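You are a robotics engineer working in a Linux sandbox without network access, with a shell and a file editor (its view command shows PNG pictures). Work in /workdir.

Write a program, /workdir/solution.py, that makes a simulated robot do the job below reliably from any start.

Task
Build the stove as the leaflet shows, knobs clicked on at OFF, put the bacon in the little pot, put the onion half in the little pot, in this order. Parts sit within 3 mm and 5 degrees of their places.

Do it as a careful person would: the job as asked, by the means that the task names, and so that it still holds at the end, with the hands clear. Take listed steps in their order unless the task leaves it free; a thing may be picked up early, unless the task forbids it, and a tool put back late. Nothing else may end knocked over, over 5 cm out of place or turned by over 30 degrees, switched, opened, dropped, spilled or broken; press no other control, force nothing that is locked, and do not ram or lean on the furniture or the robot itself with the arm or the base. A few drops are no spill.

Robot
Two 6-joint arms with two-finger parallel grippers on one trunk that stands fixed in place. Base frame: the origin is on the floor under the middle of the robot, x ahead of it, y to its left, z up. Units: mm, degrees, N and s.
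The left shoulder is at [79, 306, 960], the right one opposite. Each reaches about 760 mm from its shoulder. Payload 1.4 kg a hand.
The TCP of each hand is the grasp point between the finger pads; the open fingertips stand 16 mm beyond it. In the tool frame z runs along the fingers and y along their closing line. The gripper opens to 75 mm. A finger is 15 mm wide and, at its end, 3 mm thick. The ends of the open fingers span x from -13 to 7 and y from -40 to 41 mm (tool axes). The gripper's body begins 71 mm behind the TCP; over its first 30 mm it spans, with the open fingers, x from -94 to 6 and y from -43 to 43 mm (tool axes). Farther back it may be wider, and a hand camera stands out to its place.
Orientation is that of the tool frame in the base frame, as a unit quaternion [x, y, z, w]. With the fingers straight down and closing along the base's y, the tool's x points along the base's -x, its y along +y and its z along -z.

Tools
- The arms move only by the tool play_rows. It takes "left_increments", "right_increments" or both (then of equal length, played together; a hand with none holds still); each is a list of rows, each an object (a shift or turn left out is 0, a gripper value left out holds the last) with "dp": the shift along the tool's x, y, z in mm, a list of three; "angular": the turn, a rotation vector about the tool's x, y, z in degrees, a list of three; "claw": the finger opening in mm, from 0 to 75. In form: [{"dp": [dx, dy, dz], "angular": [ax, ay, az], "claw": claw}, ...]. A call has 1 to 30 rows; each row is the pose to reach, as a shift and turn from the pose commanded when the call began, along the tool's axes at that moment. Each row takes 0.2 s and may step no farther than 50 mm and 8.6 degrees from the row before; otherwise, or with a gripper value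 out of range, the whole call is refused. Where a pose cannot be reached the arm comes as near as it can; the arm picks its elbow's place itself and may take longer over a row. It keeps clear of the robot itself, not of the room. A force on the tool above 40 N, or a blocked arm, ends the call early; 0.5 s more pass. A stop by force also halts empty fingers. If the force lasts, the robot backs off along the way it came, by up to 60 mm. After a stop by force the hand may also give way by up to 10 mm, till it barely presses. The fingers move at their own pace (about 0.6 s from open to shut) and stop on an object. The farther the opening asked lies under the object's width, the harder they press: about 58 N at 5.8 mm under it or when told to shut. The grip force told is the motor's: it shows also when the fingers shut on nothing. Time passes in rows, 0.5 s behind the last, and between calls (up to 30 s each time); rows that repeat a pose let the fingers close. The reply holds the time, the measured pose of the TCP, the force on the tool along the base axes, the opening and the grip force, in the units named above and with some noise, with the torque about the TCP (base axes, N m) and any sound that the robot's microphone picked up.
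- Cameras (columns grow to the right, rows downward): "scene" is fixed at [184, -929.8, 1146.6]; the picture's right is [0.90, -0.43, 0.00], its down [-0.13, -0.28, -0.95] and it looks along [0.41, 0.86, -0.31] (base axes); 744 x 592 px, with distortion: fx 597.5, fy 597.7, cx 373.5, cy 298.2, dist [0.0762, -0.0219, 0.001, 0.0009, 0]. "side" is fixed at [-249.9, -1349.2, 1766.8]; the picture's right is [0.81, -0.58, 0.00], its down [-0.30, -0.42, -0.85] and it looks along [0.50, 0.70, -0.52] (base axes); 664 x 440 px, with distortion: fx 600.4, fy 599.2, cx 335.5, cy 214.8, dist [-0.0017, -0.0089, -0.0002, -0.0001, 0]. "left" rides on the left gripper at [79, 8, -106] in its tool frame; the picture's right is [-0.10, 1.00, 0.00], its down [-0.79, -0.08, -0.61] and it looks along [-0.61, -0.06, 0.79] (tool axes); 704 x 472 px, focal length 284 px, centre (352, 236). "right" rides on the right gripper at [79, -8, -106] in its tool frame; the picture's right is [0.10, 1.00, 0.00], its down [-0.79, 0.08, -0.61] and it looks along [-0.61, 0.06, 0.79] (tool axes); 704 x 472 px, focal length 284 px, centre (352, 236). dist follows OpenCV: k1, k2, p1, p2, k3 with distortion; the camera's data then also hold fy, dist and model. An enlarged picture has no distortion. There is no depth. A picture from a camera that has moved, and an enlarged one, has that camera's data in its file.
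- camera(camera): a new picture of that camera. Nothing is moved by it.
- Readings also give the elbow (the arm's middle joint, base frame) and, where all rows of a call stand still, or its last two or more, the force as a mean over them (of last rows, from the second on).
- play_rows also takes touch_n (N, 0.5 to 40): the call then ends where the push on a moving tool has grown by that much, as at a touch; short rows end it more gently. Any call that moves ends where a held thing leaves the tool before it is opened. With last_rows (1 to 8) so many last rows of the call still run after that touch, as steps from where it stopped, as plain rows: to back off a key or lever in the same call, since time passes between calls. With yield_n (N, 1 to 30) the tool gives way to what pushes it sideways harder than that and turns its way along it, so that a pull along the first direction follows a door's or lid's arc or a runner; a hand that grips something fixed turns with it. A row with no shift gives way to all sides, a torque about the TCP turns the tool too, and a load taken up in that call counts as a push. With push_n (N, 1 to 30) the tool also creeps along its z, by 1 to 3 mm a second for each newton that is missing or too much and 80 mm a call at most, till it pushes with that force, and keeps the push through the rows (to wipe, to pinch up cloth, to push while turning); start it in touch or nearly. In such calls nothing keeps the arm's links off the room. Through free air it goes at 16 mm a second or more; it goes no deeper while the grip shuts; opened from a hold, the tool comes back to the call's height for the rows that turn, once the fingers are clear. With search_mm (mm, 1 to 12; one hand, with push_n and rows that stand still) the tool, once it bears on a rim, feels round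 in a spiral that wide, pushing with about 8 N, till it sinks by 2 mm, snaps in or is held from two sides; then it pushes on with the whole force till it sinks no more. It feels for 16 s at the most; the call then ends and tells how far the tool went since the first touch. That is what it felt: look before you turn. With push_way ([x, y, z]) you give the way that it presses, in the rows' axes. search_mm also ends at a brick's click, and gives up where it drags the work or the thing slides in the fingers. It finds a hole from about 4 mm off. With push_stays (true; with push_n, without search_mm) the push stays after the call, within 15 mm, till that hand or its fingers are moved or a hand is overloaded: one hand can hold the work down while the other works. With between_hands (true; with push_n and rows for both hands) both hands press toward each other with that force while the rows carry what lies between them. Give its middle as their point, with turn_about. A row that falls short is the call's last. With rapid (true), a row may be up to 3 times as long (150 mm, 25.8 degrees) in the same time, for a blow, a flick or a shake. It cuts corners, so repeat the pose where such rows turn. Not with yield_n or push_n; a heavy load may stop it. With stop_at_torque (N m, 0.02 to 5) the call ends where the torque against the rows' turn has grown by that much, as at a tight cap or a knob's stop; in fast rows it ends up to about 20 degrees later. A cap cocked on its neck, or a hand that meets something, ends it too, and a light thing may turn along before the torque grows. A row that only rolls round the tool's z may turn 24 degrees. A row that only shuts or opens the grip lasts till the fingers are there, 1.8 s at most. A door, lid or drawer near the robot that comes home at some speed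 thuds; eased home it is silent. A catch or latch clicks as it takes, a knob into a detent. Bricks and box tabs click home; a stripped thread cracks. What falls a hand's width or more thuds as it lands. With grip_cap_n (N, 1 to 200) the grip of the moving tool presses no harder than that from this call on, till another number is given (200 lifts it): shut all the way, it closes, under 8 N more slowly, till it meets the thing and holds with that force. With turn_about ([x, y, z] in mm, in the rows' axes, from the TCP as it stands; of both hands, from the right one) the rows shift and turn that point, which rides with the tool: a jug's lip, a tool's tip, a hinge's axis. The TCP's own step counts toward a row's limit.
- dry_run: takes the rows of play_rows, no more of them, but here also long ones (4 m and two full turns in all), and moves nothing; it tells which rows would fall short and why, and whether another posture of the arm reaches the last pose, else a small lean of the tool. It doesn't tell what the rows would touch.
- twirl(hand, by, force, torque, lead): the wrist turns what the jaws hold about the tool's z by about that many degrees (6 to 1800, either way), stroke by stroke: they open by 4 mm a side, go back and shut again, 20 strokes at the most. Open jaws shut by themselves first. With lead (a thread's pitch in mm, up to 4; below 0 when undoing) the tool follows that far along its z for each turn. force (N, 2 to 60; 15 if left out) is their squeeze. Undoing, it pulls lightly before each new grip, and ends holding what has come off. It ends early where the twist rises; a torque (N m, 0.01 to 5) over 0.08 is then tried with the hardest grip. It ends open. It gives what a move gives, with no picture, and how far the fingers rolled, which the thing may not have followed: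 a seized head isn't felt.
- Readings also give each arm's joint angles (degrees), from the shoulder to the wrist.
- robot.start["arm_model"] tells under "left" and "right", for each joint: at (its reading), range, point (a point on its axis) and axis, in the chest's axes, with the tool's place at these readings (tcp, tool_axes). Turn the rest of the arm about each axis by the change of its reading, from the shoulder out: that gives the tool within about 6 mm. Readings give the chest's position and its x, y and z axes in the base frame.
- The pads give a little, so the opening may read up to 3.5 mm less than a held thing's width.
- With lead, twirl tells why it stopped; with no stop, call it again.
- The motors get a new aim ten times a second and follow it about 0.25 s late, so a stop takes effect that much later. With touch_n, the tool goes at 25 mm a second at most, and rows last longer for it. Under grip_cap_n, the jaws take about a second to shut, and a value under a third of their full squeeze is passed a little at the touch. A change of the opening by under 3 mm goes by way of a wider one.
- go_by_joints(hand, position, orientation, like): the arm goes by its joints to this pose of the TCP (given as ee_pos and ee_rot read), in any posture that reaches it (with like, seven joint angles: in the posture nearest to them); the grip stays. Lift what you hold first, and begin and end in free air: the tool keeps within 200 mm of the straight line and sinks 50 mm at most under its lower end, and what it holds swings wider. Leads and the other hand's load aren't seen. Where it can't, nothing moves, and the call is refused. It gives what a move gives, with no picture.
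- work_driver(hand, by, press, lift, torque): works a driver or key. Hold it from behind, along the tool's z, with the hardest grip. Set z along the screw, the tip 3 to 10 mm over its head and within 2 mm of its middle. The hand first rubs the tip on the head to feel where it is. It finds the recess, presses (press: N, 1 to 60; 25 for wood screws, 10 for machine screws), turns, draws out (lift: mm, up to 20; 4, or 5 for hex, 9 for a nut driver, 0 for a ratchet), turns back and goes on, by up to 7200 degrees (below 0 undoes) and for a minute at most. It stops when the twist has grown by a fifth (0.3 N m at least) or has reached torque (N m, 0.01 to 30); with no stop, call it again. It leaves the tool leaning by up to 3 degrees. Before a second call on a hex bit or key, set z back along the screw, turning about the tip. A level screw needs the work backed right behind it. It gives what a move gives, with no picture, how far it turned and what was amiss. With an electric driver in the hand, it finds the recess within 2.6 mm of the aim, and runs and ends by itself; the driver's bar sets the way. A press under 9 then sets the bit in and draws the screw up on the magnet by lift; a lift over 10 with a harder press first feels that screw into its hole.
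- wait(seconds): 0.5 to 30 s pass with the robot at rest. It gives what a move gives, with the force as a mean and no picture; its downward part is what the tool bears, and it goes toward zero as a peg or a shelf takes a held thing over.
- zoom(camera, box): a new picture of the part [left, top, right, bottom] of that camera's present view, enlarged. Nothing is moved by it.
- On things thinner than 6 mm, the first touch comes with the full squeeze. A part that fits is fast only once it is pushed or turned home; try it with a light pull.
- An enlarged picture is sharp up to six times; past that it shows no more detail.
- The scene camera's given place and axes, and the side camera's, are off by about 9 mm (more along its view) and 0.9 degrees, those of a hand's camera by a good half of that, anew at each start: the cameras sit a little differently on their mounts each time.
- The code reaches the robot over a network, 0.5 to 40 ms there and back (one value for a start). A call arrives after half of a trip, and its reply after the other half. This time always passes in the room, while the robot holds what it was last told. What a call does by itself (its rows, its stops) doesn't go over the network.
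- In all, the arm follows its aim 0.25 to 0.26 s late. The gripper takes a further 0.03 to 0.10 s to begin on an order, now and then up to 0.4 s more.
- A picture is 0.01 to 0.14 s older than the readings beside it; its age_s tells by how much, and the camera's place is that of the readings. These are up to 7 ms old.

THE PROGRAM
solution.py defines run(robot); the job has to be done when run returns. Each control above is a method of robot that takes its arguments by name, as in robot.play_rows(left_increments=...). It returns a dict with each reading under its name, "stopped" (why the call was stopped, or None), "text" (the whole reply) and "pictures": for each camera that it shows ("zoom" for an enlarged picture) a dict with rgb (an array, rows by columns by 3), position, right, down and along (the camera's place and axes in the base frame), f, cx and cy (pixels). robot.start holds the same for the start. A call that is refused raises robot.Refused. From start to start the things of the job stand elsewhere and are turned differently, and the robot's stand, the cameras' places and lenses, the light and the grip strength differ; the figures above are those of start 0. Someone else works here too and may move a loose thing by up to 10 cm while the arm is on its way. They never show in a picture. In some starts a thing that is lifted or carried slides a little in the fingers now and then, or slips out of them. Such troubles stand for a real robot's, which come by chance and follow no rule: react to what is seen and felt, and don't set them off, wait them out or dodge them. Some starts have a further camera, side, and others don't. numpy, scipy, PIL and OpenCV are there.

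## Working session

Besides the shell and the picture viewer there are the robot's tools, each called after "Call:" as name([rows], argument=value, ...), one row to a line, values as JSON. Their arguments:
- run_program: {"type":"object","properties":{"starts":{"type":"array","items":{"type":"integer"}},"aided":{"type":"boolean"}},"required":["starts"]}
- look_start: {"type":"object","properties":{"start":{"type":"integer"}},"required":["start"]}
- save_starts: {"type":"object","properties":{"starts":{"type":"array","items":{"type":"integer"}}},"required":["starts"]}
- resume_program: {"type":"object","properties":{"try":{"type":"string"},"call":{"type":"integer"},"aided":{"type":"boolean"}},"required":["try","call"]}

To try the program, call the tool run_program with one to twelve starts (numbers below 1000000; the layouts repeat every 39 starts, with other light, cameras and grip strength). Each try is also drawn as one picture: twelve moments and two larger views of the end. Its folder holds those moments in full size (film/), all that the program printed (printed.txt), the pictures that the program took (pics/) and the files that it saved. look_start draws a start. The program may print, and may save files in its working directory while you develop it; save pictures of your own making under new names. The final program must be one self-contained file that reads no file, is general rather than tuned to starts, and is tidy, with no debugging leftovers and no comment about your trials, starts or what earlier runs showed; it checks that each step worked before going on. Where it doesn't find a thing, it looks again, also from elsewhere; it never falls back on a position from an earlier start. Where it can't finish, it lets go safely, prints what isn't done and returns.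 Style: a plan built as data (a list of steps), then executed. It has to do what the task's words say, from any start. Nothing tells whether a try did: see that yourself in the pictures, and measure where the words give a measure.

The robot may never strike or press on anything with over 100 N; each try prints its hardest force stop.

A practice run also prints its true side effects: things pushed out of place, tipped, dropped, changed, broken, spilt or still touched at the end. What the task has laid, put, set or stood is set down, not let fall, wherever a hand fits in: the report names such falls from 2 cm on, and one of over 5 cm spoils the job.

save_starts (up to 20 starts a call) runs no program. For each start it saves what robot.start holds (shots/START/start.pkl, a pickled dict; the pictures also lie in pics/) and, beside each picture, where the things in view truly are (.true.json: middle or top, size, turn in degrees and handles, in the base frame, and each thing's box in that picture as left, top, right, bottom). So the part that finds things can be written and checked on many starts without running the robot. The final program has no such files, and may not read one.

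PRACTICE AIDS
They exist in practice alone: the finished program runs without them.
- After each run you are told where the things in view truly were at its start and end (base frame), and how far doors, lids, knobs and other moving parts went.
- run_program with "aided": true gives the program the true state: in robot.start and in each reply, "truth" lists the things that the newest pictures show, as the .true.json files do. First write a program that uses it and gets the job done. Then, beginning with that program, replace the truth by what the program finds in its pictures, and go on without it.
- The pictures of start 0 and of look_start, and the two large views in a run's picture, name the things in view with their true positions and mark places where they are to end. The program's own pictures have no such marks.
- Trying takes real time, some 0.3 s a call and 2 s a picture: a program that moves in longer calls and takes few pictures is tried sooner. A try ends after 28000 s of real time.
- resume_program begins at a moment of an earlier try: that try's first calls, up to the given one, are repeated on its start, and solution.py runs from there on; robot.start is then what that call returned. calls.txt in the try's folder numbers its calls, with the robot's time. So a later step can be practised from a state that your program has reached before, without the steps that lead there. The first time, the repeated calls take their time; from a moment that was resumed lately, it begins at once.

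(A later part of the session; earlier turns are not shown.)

```bash
cd /workdir; cat src/80_actions.py src/90_run.py
```

```text
# ---------------------------------------------------------------- doing the work

# Stances of a hand: azimuth (outward) and distance from its shoulder, height, tilt and twist.
PARKED = (35, 250, 1000, 0, 0)
LOOKOUTS = ((12, 225, 1000, -8, 0), (12, 380, 1020, 3, 0), (-35, 400, 1020, 5, 0), (-35, 235, 1000, -8, 0))
MORE_LOOKOUTS = ((28, 300, 990, -5, -25), (-10, 310, 960, -5, 0), (-55, 330, 980, 0, 20))
FAST, STEADY, SLOW = 45, 18, 7
TRIES = 9


class Builder:
    """Looks at the table and moves the parts, one arm at a time."""

    def __init__(self, robot):
        self.calibration = Calibration()
        self.arms = [Arm(robot, hand, self.calibration) for hand in SIDES]
        self.scene = Scene(self.calibration)
        self.working, self.aim, self.last_seen, self.stove_lost = None, None, None, False
        self.ruled_out = []

    # -- moving

    def travel(self, arm, goal, **options):
        """Lift the hand, take it over whatever stands in its way, and bring it down to a pose."""
        self.use(arm)
        start, points, routes = arm.tool, hand_points(OPEN), []
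        if arm.held:
            underside = np.vstack([circle(arm.held.kind.radius, 0, 24), circle(arm.held.kind.radius / 2, 0)])
            points = np.vstack([points, np.c_[carry(arm.grip, underside), np.zeros(len(underside))]])
        blocks = self.scene.blocks(arm.held)
        for height in max(start[2, 3] + 15, goal[2, 3]) + np.arange(0, 200, 15):
            up, down = arm.straight(start, 0, height - start[2, 3]), arm.straight(goal, height - goal[2, 3], 0)
            across = np.array([arm.pose_of(joints) for joints in np.linspace(up[-1], down[0], 30)])
            crowded = ((25 - gaps(blocks, across, points, enough=25.0).min(1)) ** 2).sum()
            routes.append((crowded + height / 3, up, down))
            if crowded < 5:
                break
        _, up, down = min(routes, key=lambda route: route[0])
        arm.trim = np.zeros(6)
        arm.glide((up[1:], STEADY), (down[:1], FAST), (down[1:], STEADY), **options)

    def stand(self, arm, azimuth, distance, height, *more):
        """Take the open hand to a stance, or as much higher as it takes to keep clear."""
        if not self.scene.boards:
            self.use(arm)
            return arm.glide(([arm.stance(azimuth, distance, height, *more)], FAST), rest=2)
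        tools = np.array([arm.pose_of(arm.stance(azimuth, distance, height + up, *more)) for up in range(0, 106, 15)])
        free = gaps(self.scene.blocks(), tools, hand_points(OPEN), enough=20.0).min(0)
        return self.travel(arm, tools[np.argmax(free)], rest=2, claw=OPEN)

    def use(self, arm):
        """Make room for this arm by parking the other one."""
        if self.working not in (None, arm):
            self.stand(self.working, *PARKED)
        self.working = arm

    # -- looking

    def look_round(self, arm, stances):
        views = []
        for stance in stances:
            self.stand(arm, *stance)
            views.append(arm.look())
        return views

    def look_down(self, arm, point, height, short=15, tilt=5, twist=0, size=None):
        """A view from a hand at that height above a point, and short of it."""
        way = (point - shoulder(arm.side))[:2]
        azimuth, distance = arm.side * heading(way) - twist / 5, max(length(way) - short, 235)
        self.stand(arm, azimuth, distance, point[2] + height, tilt, twist, point)
        return arm.look(point, size)

    def sight_stove(self, view):
        """Correct the calibration by the stove as the view shows it; give the fit."""
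        fit = fit_stove(self.scene, view)
        debug_note("   stove", fit.score, fit.count, difference(fit.frame, self.scene.stove))  #DBG
        if fit.score > GOOD_FIT:
            self.calibration.absorb(view, fit)
        return fit

    def discover_stove(self, arm):
        """Look round for the stove, wherever it stands; give the views."""
        views, found = [], []
        for stances in (LOOKOUTS, MORE_LOOKOUTS):
            views += self.look_round(arm, stances)
            found += [(find_stove(view), view) for view in views[len(found):]]
            fit, view = max(found, key=lambda pair: (pair[0].score - 0.3) * pair[0].count)
            if fit.score > GOOD_FIT and fit.count > 300:
                self.calibration.put_stove(fit.frame)
                self.calibration.absorb(view, fit)
                self.stove_lost = False
                return views
        raise Trouble(f"the {arm.hand} camera does not show the stove")

    def calibrate(self, arm, views):
        """Look at the stove from three sides, and take in the other views of it as well; give all views."""
        close = []
        for how in ((190, 60, 10, 0), (140, 70, 10, 35), (140, 120, 25, -35)):
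            close.append(self.look_down(arm, self.scene.stove[:3, 3], *how))
            self.sight_stove(close[-1])
        for view in views:
            self.calibration.moved(arm.side, math.inf)
            self.sight_stove(arm.place(view))
        return views + close

    def survey(self):
        """Find the stove, the boards and the parts."""
        for arm in self.arms:
            arm.anchor(arm.stance(*PARKED))
        left, right = self.arms
        views = self.calibrate(left, self.discover_stove(left))
        views += self.calibrate(right, self.look_round(right, LOOKOUTS))
        boards = []
        for arm in self.arms:
            fit = find_board(self.scene, [view.arm.place(view) for view in views], arm.side)
            if fit.score < POOR_FIT:
                views += self.look_round(arm, MORE_LOOKOUTS)
                fit = find_board(self.scene, views, arm.side)
            boards.append(fit.frame)
            debug_note("board", fit.score, fit.frame[:3, 3] - self.scene.stove[:3, 3])  #DBG
        self.scene.boards = boards
        self.take_stock(views)
        self.search(MORE_LOOKOUTS)
        debug_note("survey", self.calibration.state[:4], [(t.kind.name, t.frame[:3, 3]) for t in self.scene.loose])  #DBG

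    def examine(self, kinds, place):
        """Go and look whether a part of these kinds lies at a place; give the score and the part."""
        arm = min(self.arms, key=lambda arm: length(place - shoulder(arm.side)) - 60 * (arm is self.working))
        view = self.look_down(arm, place, 115, size=2 * kinds[0].radius + 80)
        score, thing = identify(self.scene, [view], kinds, place, closely=True)
        debug_fit("examine", view, thing.kind, Fit(thing.frame, score, 0, None), pose(None, place), [])  #DBG
        return score, thing

    def take_stock(self, views):
        """Search the views for all parts whose places are not known, and look closely at what is in doubt."""
        scene = self.scene
        for kinds, _ in PARTS:
            name = kinds[0].name
            for match, score, thing in find_parts(scene, views, kinds) if scene.lacking(name) else ():
                place = thing.frame[:3, 3]
                tried = any(other == name and length(there - place) < 20 for other, there in self.ruled_out)
                if tried or not scene.lacking(name) or scene.taken(thing.kind, thing.frame) or match + 2 * score < 0.8:
                    continue
                if score < (GOOD_FIT if match > 0.7 else GOOD_FIT + 0.1):
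                    score, thing = self.examine(kinds, place)
                if score > GOOD_FIT and not scene.taken(thing.kind, thing.frame):
                    scene.loose.append(thing)
                else:
                    self.ruled_out.append((name, place))

    def search(self, *rounds):
        """While parts are lacking, look for them: where one was last seen, then from the rounds of stances."""
        place, self.last_seen = self.last_seen, None
        if place is not None and self.scene.lacking():
            self.take_stock([self.look_down(self.working, place, 190, short) for short in (70, -30)])
        for stances, arm in itertools.product(rounds, sorted(self.arms, key=lambda arm: arm is not self.working)):
            if self.scene.lacking():
                self.take_stock(self.look_round(arm, stances))
        self.ruled_out = []

    def lose(self, thing, words):
        self.scene.loose.remove(thing)
        self.last_seen, self.aim = thing.frame[:3, 3], None
        raise Trouble(f"the {thing.kind.name} {words}")

    def inspect(self, arm, thing):
        """Measure a loose part from close by."""
        kind, scene, place = thing.kind, self.scene, thing.frame[:3, 3]
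        view = arm.look(carry(thing.frame, UP * kind.height / 2), 2 * kind.radius + 60)
        others = [(STOVE, scene.stove), *scene.bodies(thing)]
        fit = fit_part(scene, [view], kind, [thing.frame, *scene.rests(kind, place, yaw_of(thing.frame))], 12, others)
        if fit.score < GOOD_FIT + 0.15:
            free = refine([view], [(kind.shape, HOME)], thing.frame, spread(4, 5), others)
            turned = fit_any_turn(scene, [view], kind, place, 25, others)
            fit = fit_askew(view, kind, best_fit([fit, turned, free._replace(score=free.score - 0.06)]), others)
        debug_fit("inspect", view, kind, fit, thing.frame, others)  #DBG
        if fit.score < GOOD_FIT:
            self.lose(thing, "is not where it was")
        thing.frame = fit.frame

    def measure_grip(self, view):
        """Find how the held part sits in the hand."""
        arm = view.arm
        kind, tool = arm.held.kind, arm.tool
        rates = np.kron(np.eye(2), tool[:3, :3]) @ lever(np.eye(3), arm.grip[:3, 3])
        prior = rates @ spread((3, 0.7, 3), (2.5, 4, 2)) @ rates.T
        pitched = [tool @ pose(rot_y(angle)) @ arm.grip for angle in (0, -10, 10, -20, 20)]
        fit = fit_near(view, kind, pitched[0], prior, (), pitched, 14)
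        debug_fit("in hand", view, kind, fit, pitched[0], [], tool)  #DBG
        if fit.score < POOR_FIT:
            raise Trouble(f"the {kind.name} does not show in the hand")
        arm.grip = inverse(tool) @ fit.frame

    def sits_right(self, view, thing, landing):
        """Measure a part that should sit at landing; tell whether it does."""
        kind, scene = thing.kind, self.scene
        place, others = scene.stove @ landing, [(STOVE, scene.stove), *scene.bodies(thing)]
        if kind.name in FOOD:
            kinds = next(kinds for kinds, _ in PARTS if kinds[0].name == kind.name)
            score, seen = identify(scene, [view], kinds, scene.grounded(place[None, :2, 3])[0], True, thing)
            debug_fit("check", view, seen.kind, Fit(seen.frame, score, 0, None), place, others)  #DBG
            if score > POOR_FIT:
                thing.kind, thing.frame = seen.kind, seen.frame
            return score > POOR_FIT and length((seen.frame - scene.stove @ scene.pot.frame)[:2, 3]) < POT_FLOOR_RADIUS
        tries = [place @ pose(rot_z(yaw)) for yaw in ((0, -8, 8) if kind.period else (0,))]
        fit = fit_near(view, kind, place, spread(2.5, (3, 3, 4)), others, tries, 15)
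        debug_fit("check", view, kind, fit, place, others, scene.stove)  #DBG
        if fit.score < GOOD_FIT:
            return False
        thing.frame, off = fit.frame, difference(inverse(scene.stove) @ fit.frame, landing)
        return kind is KNOB or (length(off[:2]) < (1.9 if kind is POT else 2.3) and abs(off[2]) < 2.7
                                and length(off[3:5]) < 3.5 and abs(off[5]) < 3.8)

    # -- handling

    def approach(self, things, step):
        """Bring a hand over the part that is easiest to take to its place, and plan its carry from a close look."""
        seen = None
        for _ in range(5):
            leg, thing = min(((plan_leg(self.scene, self.arms, thing, goals_of(self.scene, step, thing.kind)), thing)
                              for thing in things), key=lambda pair: pair[0].cost)
            debug_note(" leg", thing.kind.name, leg.arm.hand, leg.cost, "tilt", 180 - lean_of(leg.hold), "final", leg.final, leg.arm.joints_for(thing.frame @ leg.hold), leg.arm.joints_for(self.scene.stove @ leg.landing @ leg.hold))  #DBG
            if leg.cost > UNSAFE_COST:
                self.lose(thing, "cannot be carried to its place from where it seems to be")
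            things, self.aim = [thing], thing.frame @ leg.hold
            hover = thing.frame @ shift(z=HOVER) @ leg.hold
            off = difference(hover, leg.arm.tool)
            if seen is leg.arm and length(off[:3]) < 25 and length(off[3:]) < 25:
                return thing, leg
            self.travel(leg.arm, hover, claw=OPEN)
            self.inspect(leg.arm, thing)
            seen = leg.arm
        raise Trouble(f"no hold on the {thing.kind.name} was found")

    def take(self, thing, leg):
        """Close the fingers on a part."""
        arm, kind, tool = leg.arm, thing.kind, thing.frame @ leg.hold
        way = arm.straight(tool, 30, 0, thing.frame[:3, 2])
        arm.glide((way[:1], STEADY), (way[1:], SLOW), claw=opening(self.scene.blocks(thing), tool, leg.width))
        for _ in range(3):
            miss = difference(arm.tool, tool)
            debug_note("   take miss", miss)  #DBG
            if length(miss[:2]) < 1.8 and abs(miss[2] - 0.2) < 1.4 or miss[2] > 6:
                break
            arm.correct(arm.aimed(np.zeros(3), tool[:3, 3]))
        if length(difference(arm.tool, tool)[:3]) > 5:
            raise Trouble(f"the fingers did not get round the {kind.name}")
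        arm.play([arm.order], claw=0, grip_cap_n=kind.squeeze)
        debug_note("   gripped", arm.width, leg.width, arm.reply[arm.hand + "_finger_force"], difference(arm.tool, tool))  #DBG
        if not 0.78 * leg.width < arm.width < leg.width + 4.5:
            raise Trouble(f"the fingers did not close on the {kind.name}")
        arm.held, arm.grip, arm.heard = thing, inverse(arm.tool) @ thing.frame, ""
        arm.grip[1, 3] = inverse(leg.hold)[1, 3]

    def lower(self, arm, landing, entry):
        """Line the held part up over its guide and let it down; tell how far it stays above its landing."""
        aim, shoulder_only = max(entry - 2.5, 0), np.eye(6)[1]
        first = arm.nearly(shift(z=aim) @ landing @ inverse(arm.grip))
        rise = shoulder_only / jacobian(arm.side, first, landing[:3, 3])[2, 1]
        arm.glide(([first + rise * (entry - aim + 7 if entry else 12)], SLOW))
        for _ in range(4):
            first = arm.aimed(arm.grip[:3, 3], landing[:3, 3] + aim * UP)
            debug_note("   line up", first - arm.joints)  #DBG
            if np.abs(first - arm.joints)[3:].max() < 0.2:
                break
            arm.correct(np.where(shoulder_only, arm.joints, first))
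        first = np.where(shoulder_only, first, arm.joints)
        if not entry:
            arm.correct(first + 6 * rise)
        for again, depth in enumerate((aim + 2, aim + 6) if entry else (1, 4)):
            way = arm.straight(arm.pose_of(first), 0, -depth) if aim > 5 else [first, first - rise * depth]
            arm.glide((way[-1:] if again else way, 0.6 * SLOW))
            miss = difference(arm.tool @ arm.grip, landing)
            debug_note("   lowered", miss, arm.reply[arm.hand + "_wrist_force"])  #DBG
            if miss[2] < (1.2 if entry else 1.8):
                break
        return miss[2]

    def press(self, arm):
        """Push the held knob down, harder and harder, till it clicks."""
        seated = arm.joints
        for push in (6, 9, 12, 16, 20, 25):
            if "snap" not in arm.heard:
                arm.follow([seated], push=push)
                debug_note("   push", push, difference(arm.tool, arm.pose_of(seated)), arm.reply[arm.hand + "_wrist_force"])  #DBG
        if "snap" not in arm.heard:
            raise Trouble("the knob did not click")

    def set_down(self, leg):
        """Carry the held part to its landing and let it go there."""
        arm, scene, kind = leg.arm, self.scene, leg.arm.held.kind
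        self.aim = scene.stove @ leg.landing @ leg.hold
        self.travel(arm, scene.stove @ leg.landing @ shift(z=leg.entry + 22) @ inverse(arm.grip))
        for attempt in range(3):
            view = arm.look()
            self.measure_grip(view)
            fit = self.sight_stove(view)
            if fit.count > 250 and fit.score < POOR_FIT:
                self.stove_lost = True
                raise Trouble("the stove is not where it was")
            above = self.lower(arm, scene.stove @ leg.landing, leg.entry)
            if above < (max(3.0, leg.entry / 2) if leg.entry and attempt < 2 else 7):
                break
            arm.glide((arm.straight(arm.tool, 0, leg.entry + 22 - above), STEADY))
        else:
            raise Trouble(f"the {kind.name} does not go down on its place")
        if kind is KNOB and leg.final:
            self.press(arm)
        self.let_go(arm, leg.entry)

    def let_go(self, arm, entry=0.0):
        """Relax the arm, open the fingers and draw them back."""
        thing, arm.held, arm.trim = arm.held, None, np.zeros(6)
        arm.follow([arm.joints], rest=0)
        thing.frame = arm.tool @ arm.grip
        arm.play([arm.order], claw=opening(self.scene.blocks(thing), arm.tool, arm.width + 1.5))
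        arm.glide((arm.straight(arm.tool, 0, 20), SLOW), (arm.straight(arm.tool, 35, entry + HOVER), STEADY))

    def check(self, arm, thing, landing):
        """Look at a part on the stove, twice if need be; if it sits as it should, count it as built in."""
        scene, food, self.aim = self.scene, thing.kind.name in FOOD, None
        arm.play([arm.order], claw=OPEN)
        for twist in (0, 35):
            if twist or food or thing.kind is POT:
                view = self.look_down(arm, (scene.stove @ landing)[:3, 3], 140, 0 if food else 40, 5, twist)
            else:
                view = arm.look()
            self.sight_stove(view)
            if self.sits_right(view, thing, landing):
                seen = inverse(scene.stove) @ thing.frame
                scene.loose.remove(thing)
                scene.built.append(thing)
                thing.frame = seen if food else nudged(landing, difference(seen, landing) * [1, 1, 0, 0, 0, 1])
                return
        raise Trouble(f"the {thing.kind.name} does not sit right")

    def check_again(self, step):
        """Look whether the part of an earlier step still sits right; if not, it counts as loose again."""
        thing = next(thing for thing in self.scene.built if thing.kind.name == step.name)
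        seats = [step.seat @ pose(rot_z(yaw)) for yaw in range(0, 360, thing.kind.period)]
        landing = min(seats, key=lambda seat: length(difference(seat, thing.frame)))
        self.scene.built.remove(thing)
        self.scene.loose.append(thing)
        thing.frame = self.scene.stove @ thing.frame
        self.check(self.working, thing, landing)

    def recover(self):
        """After trouble: put back what the hand still holds, draw the hand back and give it a fresh order."""
        arm = self.working
        if self.aim is not None:
            arm.shunned.append(self.aim)
        self.aim = None
        try:
            if arm.held and arm.width > 2:
                arm.glide((arm.straight(arm.tool, 0, 15), SLOW))
                self.travel(arm, shift(z=25) @ arm.held.frame @ inverse(arm.grip))
                self.lower(arm, arm.held.frame, 0.0)
                self.let_go(arm)
        except Trouble as trouble:
            print(trouble)
        arm.held, arm.trim = None, np.zeros(6)
        arm.play([arm.order], claw=min(arm.width + 10, OPEN))
        arm.glide((arm.straight(arm.tool, 0, 45), STEADY))
        arm.anchor(arm.motors)

    def carry_out(self, step):
        """Do one step of the plan; tell whether it worked."""
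        debug_note("STEP", step.words, time.time() - DBG["t0"])  #DBG
        thing, troubled = None, False
        for attempt in range(TRIES):
            try:
                if step.again and not attempt:
                    self.check_again(step)
                    return True
                if troubled:
                    self.recover()
                if self.stove_lost:
                    self.calibrate(self.working, self.discover_stove(self.working))
                if self.last_seen is not None or not any(loose.kind.name == step.name for loose in self.scene.loose):
                    self.search(LOOKOUTS, MORE_LOOKOUTS)
                things = [loose for loose in self.scene.loose if loose.kind.name == step.name]
                if not things:
                    return False
                troubled = False
                begun = [loose for loose in things if loose is thing or loose.frame[2, 3] > self.scene.table + 40]
                thing, leg = self.approach(begun or things, step)
                self.take(thing, leg)
                self.set_down(leg)
                if leg.final:
                    self.check(leg.arm, thing, leg.landing)
                    return True
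            except Trouble as trouble:
                print(trouble)
                debug_note("TROUBLE", trouble)  #DBG
                troubled = True
        self.recover()
        return False


# ---------------------------------------------------------------- the plan

# seat is the part's pose on the stove (None: in the pot); entry is how high above it the part meets its guide.
# A step marked again looks at a part that is in its place already, and sets it anew only if it has shifted.
Step = namedtuple("Step", "words name seat entry again", defaults=(False,))

PLAN = [
    Step("click the left knob on at OFF", KNOB.name, shift(*STEMS[0], 3.3), 12.7),
    Step("click the right knob on at OFF", KNOB.name, shift(*STEMS[1], 3.3), 12.7),
    Step("put an alloy base on the left tube", BASE.name, shift(*BURNERS[0], 5.0), 14.2),
    Step("put an alloy base on the right tube", BASE.name, shift(*BURNERS[1], 5.0), 14.2),
    Step("put a brass ring on the left base", RING.name, shift(*BURNERS[0], 16.6), 6.6),
    Step("put a brass ring on the right base", RING.name, shift(*BURNERS[1], 16.6), 6.6),
    Step("put a black cover on the left ring", COVER.name, shift(*BURNERS[0], 23.8), 4.5),
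    Step("put a black cover on the right ring", COVER.name, shift(*BURNERS[1], 23.8), 4.5),
    Step("put a pan support round the left burner", SUPPORT.name, shift(*BURNERS[0], 0.0), 4.9),
    Step("put a pan support round the right burner", SUPPORT.name, shift(*BURNERS[1], 0.0), 4.9),
    Step("put the little pot on the right support", POT.name, shift(*BURNERS[1], 49.9), 0.0),
    Step("put the bacon in the little pot", BACON.name, None, 0.0),
    Step("put the onion half in the little pot", ONION.name, None, 0.0),
    Step("see that the little pot still sits right", POT.name, shift(*BURNERS[1], 49.9), 0.0, True),
]


def run(robot):
    robot = debug_start(robot)  #DBG
    builder, done = Builder(robot), 0
    try:
        builder.survey()
        while done < len(PLAN) and builder.carry_out(PLAN[done]):
            done += 1
        builder.use(None)
    except (Trouble, robot.Refused) as trouble:
        print(trouble)
    finally: debug_save(robot, state=builder.calibration.state)  #DBG
    for step in PLAN[done:]:
        print("not done:", step.words)
```

```bash
cd /workdir; cat src/00_head.py src/10_geometry.py src/50_arm.py src/55_scene.py
```

```text
"""Build the table stove as its leaflet shows, then put the bacon and the onion half in the little pot."""

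import itertools
import math
import re
from collections import namedtuple

import cv2
import numpy as np
from scipy.ndimage import maximum_filter
from scipy.spatial.transform import Rotation


# ---------------------------------------------------------------- geometry

UP = np.array([0.0, 0.0, 1.0])


def turn(vector):
    """Rotation matrix of a rotation vector given in degrees."""
    return cv2.Rodrigues(np.radians(np.asarray(vector, float)))[0]


def rot_x(angle):
    c, s = math.cos(math.radians(angle)), math.sin(math.radians(angle))
    return np.array([[1, 0, 0], [0, c, -s], [0, s, c]])


def rot_y(angle):
    c, s = math.cos(math.radians(angle)), math.sin(math.radians(angle))
    return np.array([[c, 0, s], [0, 1, 0], [-s, 0, c]])


def rot_z(angle):
    c, s = math.cos(math.radians(angle)), math.sin(math.radians(angle))
    return np.array([[c, -s, 0], [s, c, 0], [0, 0, 1]])


def pointing(azimuth, tilt):
    """Tool axes with the fingers down, leant by tilt towards the azimuth and closing across it."""
    return rot_z(azimuth) @ rot_y(180 - tilt)


def turn_of(rotation):
    """Rotation vector, in degrees, of a rotation matrix."""
    return np.degrees(Rotation.from_matrix(rotation).as_rotvec())


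def pose(rotation=None, position=None):
    result = np.eye(4)
    if rotation is not None:
        result[:3, :3] = rotation
    if position is not None:
        result[:3, 3] = position
    return result


def shift(x=0.0, y=0.0, z=0.0):
    return pose(None, (x, y, z))


def inverse(frame):
    return pose(frame[:3, :3].T, -frame[:3, :3].T @ frame[:3, 3])


def carry(frame, points):
    return np.asarray(points, float) @ frame[:3, :3].T + frame[:3, 3]


def nudged(frame, step):
    """The frame shifted by step[:3] and turned about its own origin by step[3:], in the outer axes."""
    return pose(turn(step[3:]) @ frame[:3, :3], frame[:3, 3] + step[:3])


def difference(frame, start):
    """The step that nudged() needs to take start to frame."""
    return np.r_[frame[:3, 3] - start[:3, 3], turn_of(frame[:3, :3] @ start[:3, :3].T)]


def lever(axes, offset):
    """How a point at an offset shifts and turns for each step along and about the axes."""
    return np.block([[axes, np.radians(np.cross(axes.T, offset).T)], [np.zeros((3, 3)), axes]])


def unit(vectors):
    return vectors / np.maximum(np.linalg.norm(vectors, axis=-1, keepdims=True), 1e-9)


def length(vector):
    return float(np.linalg.norm(vector))


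def wrap(angle, period=360.0):
    return (angle + period / 2) % period - period / 2


def heading(vector):
    return math.degrees(math.atan2(vector[1], vector[0]))


def yaw_of(frame):
    return heading(frame[:3, 0])


def lean_of(frame):
    return math.degrees(math.acos(min(1.0, max(-1.0, frame[2, 2]))))


# ---------------------------------------------------------------- where the arms truly are

class Calibration:
    """A Kalman filter for the stove's place and for all that the motors' readings leave out.

    Each arm has 24 numbers: joint offsets, its footing, its tool's fitting, and offsets that hold for the
    present posture alone. Every sight of the stove corrects them, and the stove's top defines the level.
    """

    LASTING = [1, 1, 1, 3.5, 2.8, 2.8] + [6, 5, 2, 0.3, 1.0, 0.3] + [0.5, 0.5, 0.5, 0.2, 0.2, 0.15]
    PASSING = np.array([0.07, 0.06, 0.06, 0.1, 0.1, 0.09])
    STOVE_DOUBT = np.array([100.0, 100.0, 10.0, 20.0])

    def __init__(self):
        self.state = np.zeros(52)
        self.covariance = np.diag(np.r_[self.STOVE_DOUBT, np.tile(np.r_[self.LASTING, self.PASSING], 2)] ** 2)

    @staticmethod
    def share(side):
        return slice(4, 28) if side > 0 else slice(28, 52)

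    def errors(self, side):
        return self.state[self.share(side)].reshape(4, 6)

    @property
    def stove(self):
        return pose(rot_z(self.state[3]), self.state[:3])

    def put_stove(self, frame):
        """Forget where the stove stood and start from this pose."""
        self.state[:4] = *frame[:3, 3], yaw_of(frame)
        self.covariance[:4] = self.covariance[:, :4] = 0
        self.covariance[:4, :4] = np.diag(self.STOVE_DOUBT ** 2)

    def moved(self, side, travel):
        kept = 0.95 * math.exp(-travel / 25)
        passing = slice(self.share(side).stop - 6, self.share(side).stop)
        self.state[passing] *= kept
        self.covariance[passing] *= kept
        self.covariance[:, passing] *= kept
        self.covariance[passing, passing] += (1 - kept ** 2) * np.diag(self.PASSING ** 2)

    def sensitivity(self, view):
        """How the stove's pose as the view places it, less its estimate, changes with each number."""
        arm, point = view.arm, self.state[:3]
        joints = view.angles + arm.offsets
        tool, by_joints = arm.pose_of(joints), jacobian(arm.side, joints, point)

        result = np.zeros((6, 52))
        result[[0, 1, 2, 5], [0, 1, 2, 3]] = -1
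        result[:, self.share(arm.side)] = np.hstack(
            [by_joints, lever(np.eye(3), point - shoulder(arm.side)), lever(tool[:3, :3], point - tool[:3, 3]), by_joints])
        return result

    def doubt(self, view):
        """Covariance of where the stove will show in the view."""
        rates = self.sensitivity(view)
        return rates @ self.covariance @ rates.T

    def absorb(self, view, fit):
        seen, before = inverse(view.frame) @ fit.frame, self.state.copy()
        for _ in range(3):
            miss, rates = difference(view.arm.place(view).frame @ seen, self.stove), self.sensitivity(view)
            gain = self.covariance @ rates.T @ np.linalg.inv(rates @ self.covariance @ rates.T + 4 * fit.covariance)
            self.state = before - gain @ (miss - rates @ (self.state - before))
        self.covariance -= gain @ rates @ self.covariance
        self.covariance = (self.covariance + self.covariance.T) / 2
        view.arm.place(view)


# ---------------------------------------------------------------- moving an arm

class Trouble(Exception):
    """A step did not go as planned; the arm has to draw back and look again."""


class Arm:
    """One arm, steered joint by joint so that each joint's friction, play and sag can be made up for."""

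    FRICTION, FRICTION_PER_TORQUE = np.array([0.3, 0.24, 0.33, 0.62, 0.67, 0.72]), np.array([0, 0.11, 0.09, 0.3, 0, 0])
    BIAS = np.array([0.0, -0.14, -0.14, -0.04, 0.0, 0.0])
    PLAY = np.array([0.17, 0.05, 0.01, 0.02, 0.08, 0.06])
    SAG = np.array([0.0, 0.06, 0.0, 0.72, 0.68, 0.0])
    GIVE = np.array([0.72, 0.72, 0.72, 5.7, 5.7, 5.7])
    LEAST_STEP = np.array([0.12, 0.35, 0.5, 0.4, 0.3, 0.4])

    def __init__(self, robot, hand, calibration):
        self.robot, self.hand, self.side, self.calibration = robot, hand, SIDES[hand], calibration
        self.held, self.grip, self.heard, self.shunned = None, HOME, "", []
        self.slack, self.trim = np.zeros(6), np.zeros(6)
        self.order = self.motors = backward(self.side, self.reading(robot.start))
        self.width = robot.start[hand + "_width"]
        picture = robot.start["pictures"][hand]
        self.nominal_mount = inverse(self.reading(robot.start)) @ camera_frame(picture)
        self.mount_score, self.mount = camera_mount(picture, self.nominal_mount, self.width)

    def reading(self, reply):
        return pose(Rotation.from_quat(reply[self.hand + "_ee_rot"]).as_matrix(), reply[self.hand + "_ee_pos"])

    def turned_to(self, motors):
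        self.slack = np.clip(self.slack - (motors - self.motors), -self.PLAY, self.PLAY)
        self.motors = motors

    @property
    def offsets(self):
        errors = self.calibration.errors(self.side)
        return errors[0] + errors[3]

    def burden(self, joints, push=0.0):
        """Torques from the held part's weight, and from pushing it down with so many newtons."""
        weight = self.held.kind.weight if self.held else 0.0
        return (weight - push) * load_torques(self.side, joints, self.grip[:3, 3])

    @property
    def angles(self):
        return self.motors + self.slack + self.SAG * (weight_torques(self.side, self.motors) + self.burden(self.motors))

    @property
    def joints(self):
        return self.angles + self.offsets

    @property
    def tool(self):
        return self.pose_of(self.joints)

    def ends(self):
        errors, foot = self.calibration.errors(self.side), pose(None, shoulder(self.side))
        return nudged(foot, errors[1]) @ inverse(foot), nudged(HOME, errors[2])

    def pose_of(self, joints):
        footing, fitting = self.ends()
        return footing @ forward(self.side, joints) @ fitting

    def joints_for(self, tools):
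        footing, fitting = self.ends()
        return backward(self.side, inverse(footing) @ tools @ inverse(fitting))

    def spare(self, joints):
        return spare_travel(joints - self.offsets)

    def nearly(self, tool, pivot=None, least_bend=12):
        """Joints for a pose, with the tool leant outward, about itself or a pivot, by as much as it takes to reach."""
        about = shift(*tool[:3, 3] if pivot is None else pivot)
        axis = np.cross(unit((about[:3, 3] - shoulder(self.side)) * [1, 1, 0]), UP)
        leans = np.tile(HOME, (350, 1, 1))
        leans[:, :3, :3] = Rotation.from_rotvec(np.outer(np.arange(350) / 10, axis), True).as_matrix()
        joints = self.joints_for(about @ leans @ inverse(about) @ tool) - self.offsets
        lacking = np.maximum(STRETCHED + least_bend - joints[:, 2], 0) + np.maximum(joints[:, 3] - HIGHEST[3], 0)
        return np.clip(joints[np.argmin(lacking)], LOWEST, HIGHEST) + self.offsets

    def stance(self, azimuth, distance, height, tilt, twist, pivot=None):
        """Joints for an easy pose given from the shoulder, with angles counted away from the other arm."""
        place = shoulder(self.side) * [1, 1, 0] + rot_z(self.side * azimuth) @ [distance, 0, height]
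        return self.nearly(pose(pointing(self.side * (azimuth + twist), tilt), place), pivot, 36)

    def straight(self, tool, first, last, way=UP):
        """Joint waypoints on a line from a pose, from one distance along it to another."""
        distances = np.linspace(first, last, 2 + int(abs(last - first) / 15))
        return [self.nearly(shift(*way * distance) @ tool) for distance in distances]

    def aimed(self, point, target):
        """Joints that bring a point of the tool to a target by the shoulder and the wrist alone."""
        joints, used = self.joints, [1, 3, 4]
        for _ in range(3):
            now = carry(self.pose_of(joints), point)
            joints[used] += np.linalg.solve(jacobian(self.side, joints, now)[:3, used], target - now)
        return joints

    def blend(self, motors, tool):
        """Take in a reading of the joints and one of the tool's pose."""
        rates = jacobian(self.side, motors, tool[:3, 3])
        miss = difference(tool, forward(self.side, motors))
        self.turned_to(motors + np.linalg.solve(rates.T @ rates + np.eye(6), rates.T @ miss))

    def note(self, reply):
        before = self.motors
        self.blend(np.delete(reply[self.hand + "_joint angles"], 2), self.reading(reply))
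        self.calibration.moved(self.side, np.abs(self.motors - before).sum())
        self.width = reply[self.hand + "_width"]
        self.heard += str(reply.get("heard", ""))
        self.reply = reply  #DBG

    def anchor(self, motors):
        """Give the arm an order in absolute terms, from which all later rows count."""
        motors = np.clip(motors, LOWEST, HIGHEST)
        tool = forward(self.side, motors)
        try:
            reply = self.robot.go_by_joints(
                hand=self.hand, position=tool[:3, 3].tolist(), like=np.insert(motors, 2, 0.0).tolist(),
                orientation=Rotation.from_matrix(tool[:3, :3]).as_quat().tolist())
        except self.robot.Refused as refusal:
            raise Trouble(f"the {self.hand} arm cannot move: {refusal}") from refusal
        self.note(reply)
        self.order = self.motors if reply["stopped"] else motors

    def rows_between(self, start, end):
        """The joint orders after start up to end, in steps that a row can take."""
        step = difference(forward(self.side, end), forward(self.side, start))
        if length(step[:3]) < 49.5 and length(step[3:]) < 8.5:
            return [end]
        middle = (start + end) / 2
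        return self.rows_between(start, middle) + self.rows_between(middle, end)

    def play(self, orders, claw=None, **options):
        """Play joint orders, one for each row."""
        steps = [step for start, end in zip([self.order, *orders], orders) for step in self.rows_between(start, end)]
        for chunk in np.array_split(steps, math.ceil(len(steps) / 30)):
            origin = inverse(forward(self.side, self.order))
            moves = [origin @ forward(self.side, order) for order in chunk]
            rows = [{"dp": move[:3, 3].tolist(), "angular": turn_of(move[:3, :3]).tolist()} for move in moves]
            if claw is not None:
                rows[0]["claw"] = float(claw)
            reply = self.robot.play_rows(**{self.hand + "_increments": rows}, **options)
            self.note(reply)
            debug_play(self, reply)  #DBG
            fell_short = re.search(rf"as far as the arm can: row [\d, ]*\b{len(rows)} \(", reply["text"])
            self.order = self.motors if reply["stopped"] or fell_short else chunk[-1]
            if reply["stopped"] or fell_short:
                raise Trouble(f"the {self.hand} arm did not get there: {reply['stopped'] or 'out of reach'}")

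    def follow(self, path, rest=1, push=0.0, **options):
        """Follow joint angles row by row, each joint ordered ahead by what its friction will take."""
        now, ways, orders = self.joints, np.zeros(6), []
        for joints in path:
            moving = (np.sign(joints - now) * ways > 0) | (np.abs(joints - now) > 0.4 * self.LEAST_STEP)
            ways, now = np.where(moving, np.sign(joints - now), ways), np.where(moving, joints, now)
            torques = weight_torques(self.side, now) + self.burden(now)
            motors = now - self.offsets - self.SAG * torques + np.where(ways, ways * self.PLAY, -self.slack)
            friction = self.FRICTION + self.FRICTION_PER_TORQUE * np.abs(torques)
            orders.append(motors + ways * friction + self.BIAS + self.trim - self.GIVE * self.burden(now, push))
        self.play(orders + orders[-1:] * rest, **options)
        self.slack = np.where(ways, -ways * self.PLAY, self.slack)
        self.calibration.moved(self.side, np.abs(np.diff(path, axis=0)).sum())
        debug_follow(self, motors, ways, path, push)  #DBG

    def correct(self, joints):
        """Make a small move in free air; what the joints stay behind is added to the next orders."""
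        asked = np.abs(joints - self.joints) > 0.4 * self.LEAST_STEP
        self.follow([joints])
        behind = np.clip((joints - self.joints) * asked, -2, 2)
        self.trim = self.trim + 0.8 * (behind - np.clip(behind, -0.12, 0.12))

    def timed(self, waypoints, pace):
        """Rows along joint waypoints at pace mm a row, starting and ending gently.

        The nearer the elbow is to its stretch, the slower it has to turn, or it swings past its reading.
        """
        dense = np.vstack([np.linspace(a, b, 2 + int(np.abs(b - a).max() / 3), endpoint=False)
                           for a, b in zip(waypoints, waypoints[1:])] + [waypoints[-1]])
        tools = [forward(self.side, joints) for joints in dense]
        steps = np.array([difference(a, b) for a, b in zip(tools[1:], tools)])
        steps = np.maximum(np.linalg.norm(steps[:, :3], axis=1), 5.8 * np.linalg.norm(steps[:, 3:], axis=1))
        for_elbow = np.abs(np.diff(300 / np.maximum(dense[:, 2] - STRETCHED, 8)))
        rows = np.r_[0, np.cumsum(np.maximum(steps / pace, for_elbow) + 1e-6)]
        speeds = np.arange(math.ceil(rows[-1] + 1.5)) + 0.5
        speeds = np.minimum(np.minimum(speeds, speeds[::-1]) / 1.8, 1)
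        marks = np.cumsum(speeds) / speeds.sum() * rows[-1]
        marks = np.r_[marks, np.full(3 * (dense[-1, 2] < 40), rows[-1])]
        return list(np.stack([np.interp(marks, rows, column) for column in dense.T], 1))

    def glide(self, *legs, **options):
        """Move along legs, each given as (joint waypoints, pace)."""
        path = [self.joints]
        for waypoints, pace in legs:
            path += self.timed([path[-1], *waypoints], pace)
        self.follow(path[1:], **options)

    def place(self, view):
        view.frame = self.pose_of(view.angles + self.offsets) @ self.mount
        return view

    def look(self, at=None, size=None):
        """A picture from the hand: all of its view, or size mm round a point."""
        if size is None:
            reply = self.robot.camera(camera=self.hand)
        else:
            lens = self.robot.start["pictures"][self.hand]
            whole = np.array(lens["rgb"].shape[1::-1])
            local = carry(inverse(self.tool @ self.mount), at)
            half = whole / 2 * np.clip(lens["f"] * size / max(local[2], 1.0) / whole[1], 1 / 6, 1)
            middle = np.clip(local[:2] / max(local[2], 1.0) * lens["f"] + whole / 2, half, whole - half)
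            box = np.r_[middle - half, middle + half].round().astype(int).tolist()
            reply = self.robot.zoom(camera=self.hand, box=box)
        picture = reply["pictures"][self.hand if size is None else "zoom"]
        self.blend(self.motors, camera_frame(picture) @ inverse(self.nominal_mount))
        view = View(picture)
        view.arm, view.angles = self, self.angles
        view.blind = gripper_mask(self.place(view), self.tool, self.width)
        debug_look(self, view, picture)  #DBG
        return view


# ---------------------------------------------------------------- what stands where

ROBOT_BLOCKS = [Block(shift(30), 900, (125, 430), 10)] + [
    Block(pose(None, shoulder(side)), 100, radius=70) for side in SIDES.values()]
WORKTOP = 740.0
FAR = (3000.0, 3000.0)


class Thing:
    """A part: loose, with its pose in the base frame, or built in, with its pose on the stove."""

    def __init__(self, kind, frame):
        self.kind, self.frame = kind, frame


def beside(block, points):
    """How far points lie outside a block's outline, and how high above its top."""
    local = carry(inverse(block.frame), points)
    outside = np.abs(local[..., :2]) - block.half
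    distance = np.linalg.norm(np.maximum(outside, 0), axis=-1) + np.minimum(outside.max(-1), 0) - block.radius
    return np.abs(distance) - block.wall if block.wall else distance, local[..., 2] - block.top


def placed(blocks, frame):
    return [block._replace(frame=frame @ block.frame) for block in blocks]


def gaps(blocks, tools, points, enough=30.0):
    """The gap between each block and points (with their padding) that ride with each of the tool poses."""
    world = points[:, :3] @ tools[:, :3, :3].transpose(0, 2, 1) + tools[:, None, :3, 3]
    result = np.full((len(blocks), len(tools)), enough)
    x, y, z = world.transpose(2, 0, 1).astype(np.float32)
    margin = (points[:, 3] + enough).astype(np.float32)
    for row, block in zip(result, blocks):
        (a, b, c), (cx, cy, cz) = block.frame[:3, 2].tolist(), block.frame[:3, 3].tolist()
        size = math.hypot(*block.half) + block.radius + block.wall + margin + 40 * math.hypot(a, b)
        near = ((np.abs(x - cx) < size) & (np.abs(y - cy) < size)
                & (a * x + b * y + c * z < a * cx + b * cy + c * cz + block.top + margin))
        which, point = np.nonzero(near)
        np.minimum.at(row, which, np.maximum(*beside(block, world[which, point])) - points[point, 3])
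    return result


class Scene:
    """All that the robot knows of the table."""

    def __init__(self, calibration):
        self.calibration, self.boards, self.loose, self.built = calibration, [], [], []

    @property
    def stove(self):
        return self.calibration.stove

    @property
    def table(self):
        return self.stove[2, 3] - STOVE_HEIGHT

    @property
    def pot(self):
        return next(thing for thing in self.built if thing.kind is POT)

    def things(self, *without):
        """Kind and pose in the base frame of each part."""
        return ([(thing.kind, thing.frame) for thing in self.loose if thing not in without]
                + [(thing.kind, self.stove @ thing.frame) for thing in self.built if thing not in without])

    def lacking(self, name=None):
        """How many parts, or how many of that name, are not known."""
        known = [kind.name for kind, _ in self.things()]
        return sum(number - known.count(kinds[0].name) for kinds, number in PARTS if name in (None, kinds[0].name))

    def taken(self, kind, frame):
        """Whether a known part is in the way of one that would lie there."""
        return any(length((place - frame)[:2, 3]) < 0.82 * (other.radius + kind.radius) for other, place in self.things())

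    def bodies(self, *without):
        return [(kind.shape, frame) for kind, frame in self.things(*without)]

    def extent(self):
        """Two corners of the part of the table that the stove and the boards take up."""
        corners = np.vstack([carry(self.stove, rectangle(*STOVE_HALF, 0))]
                            + [carry(board, rectangle(*BOARD_HALF, 0)) for board in self.boards])
        return corners.min(0)[:2], corners.max(0)[:2]

    def blocks(self, without=None):
        """All obstacles. The hand stays in front of the leaflet and the clutter, and near the boards."""
        low, high = self.extent()
        blocks = ROBOT_BLOCKS + placed(STOVE_BLOCKS, self.stove) + [
            Block(HOME, self.table, FAR),
            Block(pose(rot_y(-63), (high[0] + 25, 0, self.table)), 0, FAR),
            Block(pose(rot_x(90), (0, high[1] + 170, 0)), 0, FAR),
            Block(pose(rot_x(-90), (0, low[1] - 300, 0)), 0, FAR)]
        for board in self.boards:
            blocks += placed(BOARD_BLOCKS, board)
        for kind, frame in self.things(without):
            blocks += placed(kind.blocks, frame)
        return blocks

    def ledges(self):
        """The level faces over the table: the boards, the stove, and the floor of the pot once it is in its place."""
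        return ([BOARD_BLOCKS[0]._replace(frame=board) for board in self.boards] + placed(STOVE_BLOCKS[:1], self.stove)
                + [POT.blocks[1]._replace(frame=self.stove @ thing.frame) for thing in self.built if thing.kind is POT])

    def grounded(self, places):
        """Points on the surface at these places (x, y)."""
        points = np.concatenate([places, np.full_like(places[..., :1], self.table)], -1)
        for ledge in self.ledges():
            points[..., 2] = np.where(beside(ledge, points)[0] < 0, ledge.frame[2, 3] + ledge.top, points[..., 2])
        return points

    def rests(self, kind, place, yaw):
        """The poses in which a part may lie about there: flat, or leaning on a board's edge."""
        round_about = self.grounded(place[:2] + circle(10, 0)[:, :2])
        frames = [pose(rot_z(yaw), (*place[:2], level)) for level in np.unique(round_about[:, 2])]
        for ledge in self.ledges()[:len(self.boards)]:
            distance, *steps = beside(ledge, np.r_[place[:2], 0] + np.eye(4, 3, -1)[:3])[0]
            outward = unit(np.r_[np.array(steps) - distance, 0])
            profile = kind.shape.edges[:, :3] @ np.c_[outward @ rot_z(yaw), UP]
            extent = -profile[profile[:, 1] < BOARD_HEIGHT - 1, 0].min()
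            for lean in range(3, 40) if -8 < distance < extent + 3 else ():
                away, height = (profile @ rot_z(lean)[:2, :2]).T
                if (height[away < -np.clip(distance, 2, extent - 3)] - height.min() > BOARD_HEIGHT - 0.3).all():
                    rotation = turn(np.cross(UP, outward) * lean) @ rot_z(yaw)
                    frames.append(pose(rotation, (*place[:2], self.table - height.min())))
                    break
        return frames

    def free_spots(self, thing):
        """Flat places between and on the boards where a part can be set down for a while."""
        low, high = self.extent()
        radius = thing.kind.radius
        spots = self.grounded(floor_grid(low + [radius - 35, radius], high - radius, 30).reshape(-1, 2))
        rim = self.grounded(spots[:, None, :2] + circle(radius + 6, 0)[:, :2])
        free = (np.ptp(rim[..., 2], axis=1) < 1) & (spots[:, 2] < self.table + 2 * BOARD_HEIGHT)
        for block in self.blocks(thing):
            distance, height = beside(block, spots)
            free &= (distance > radius + (14 if thing.kind is not POT else 26)) | (height > -1) | (
                (height > -BOARD_HEIGHT - 1) & (distance > radius + 6))
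        return spots[free]
```

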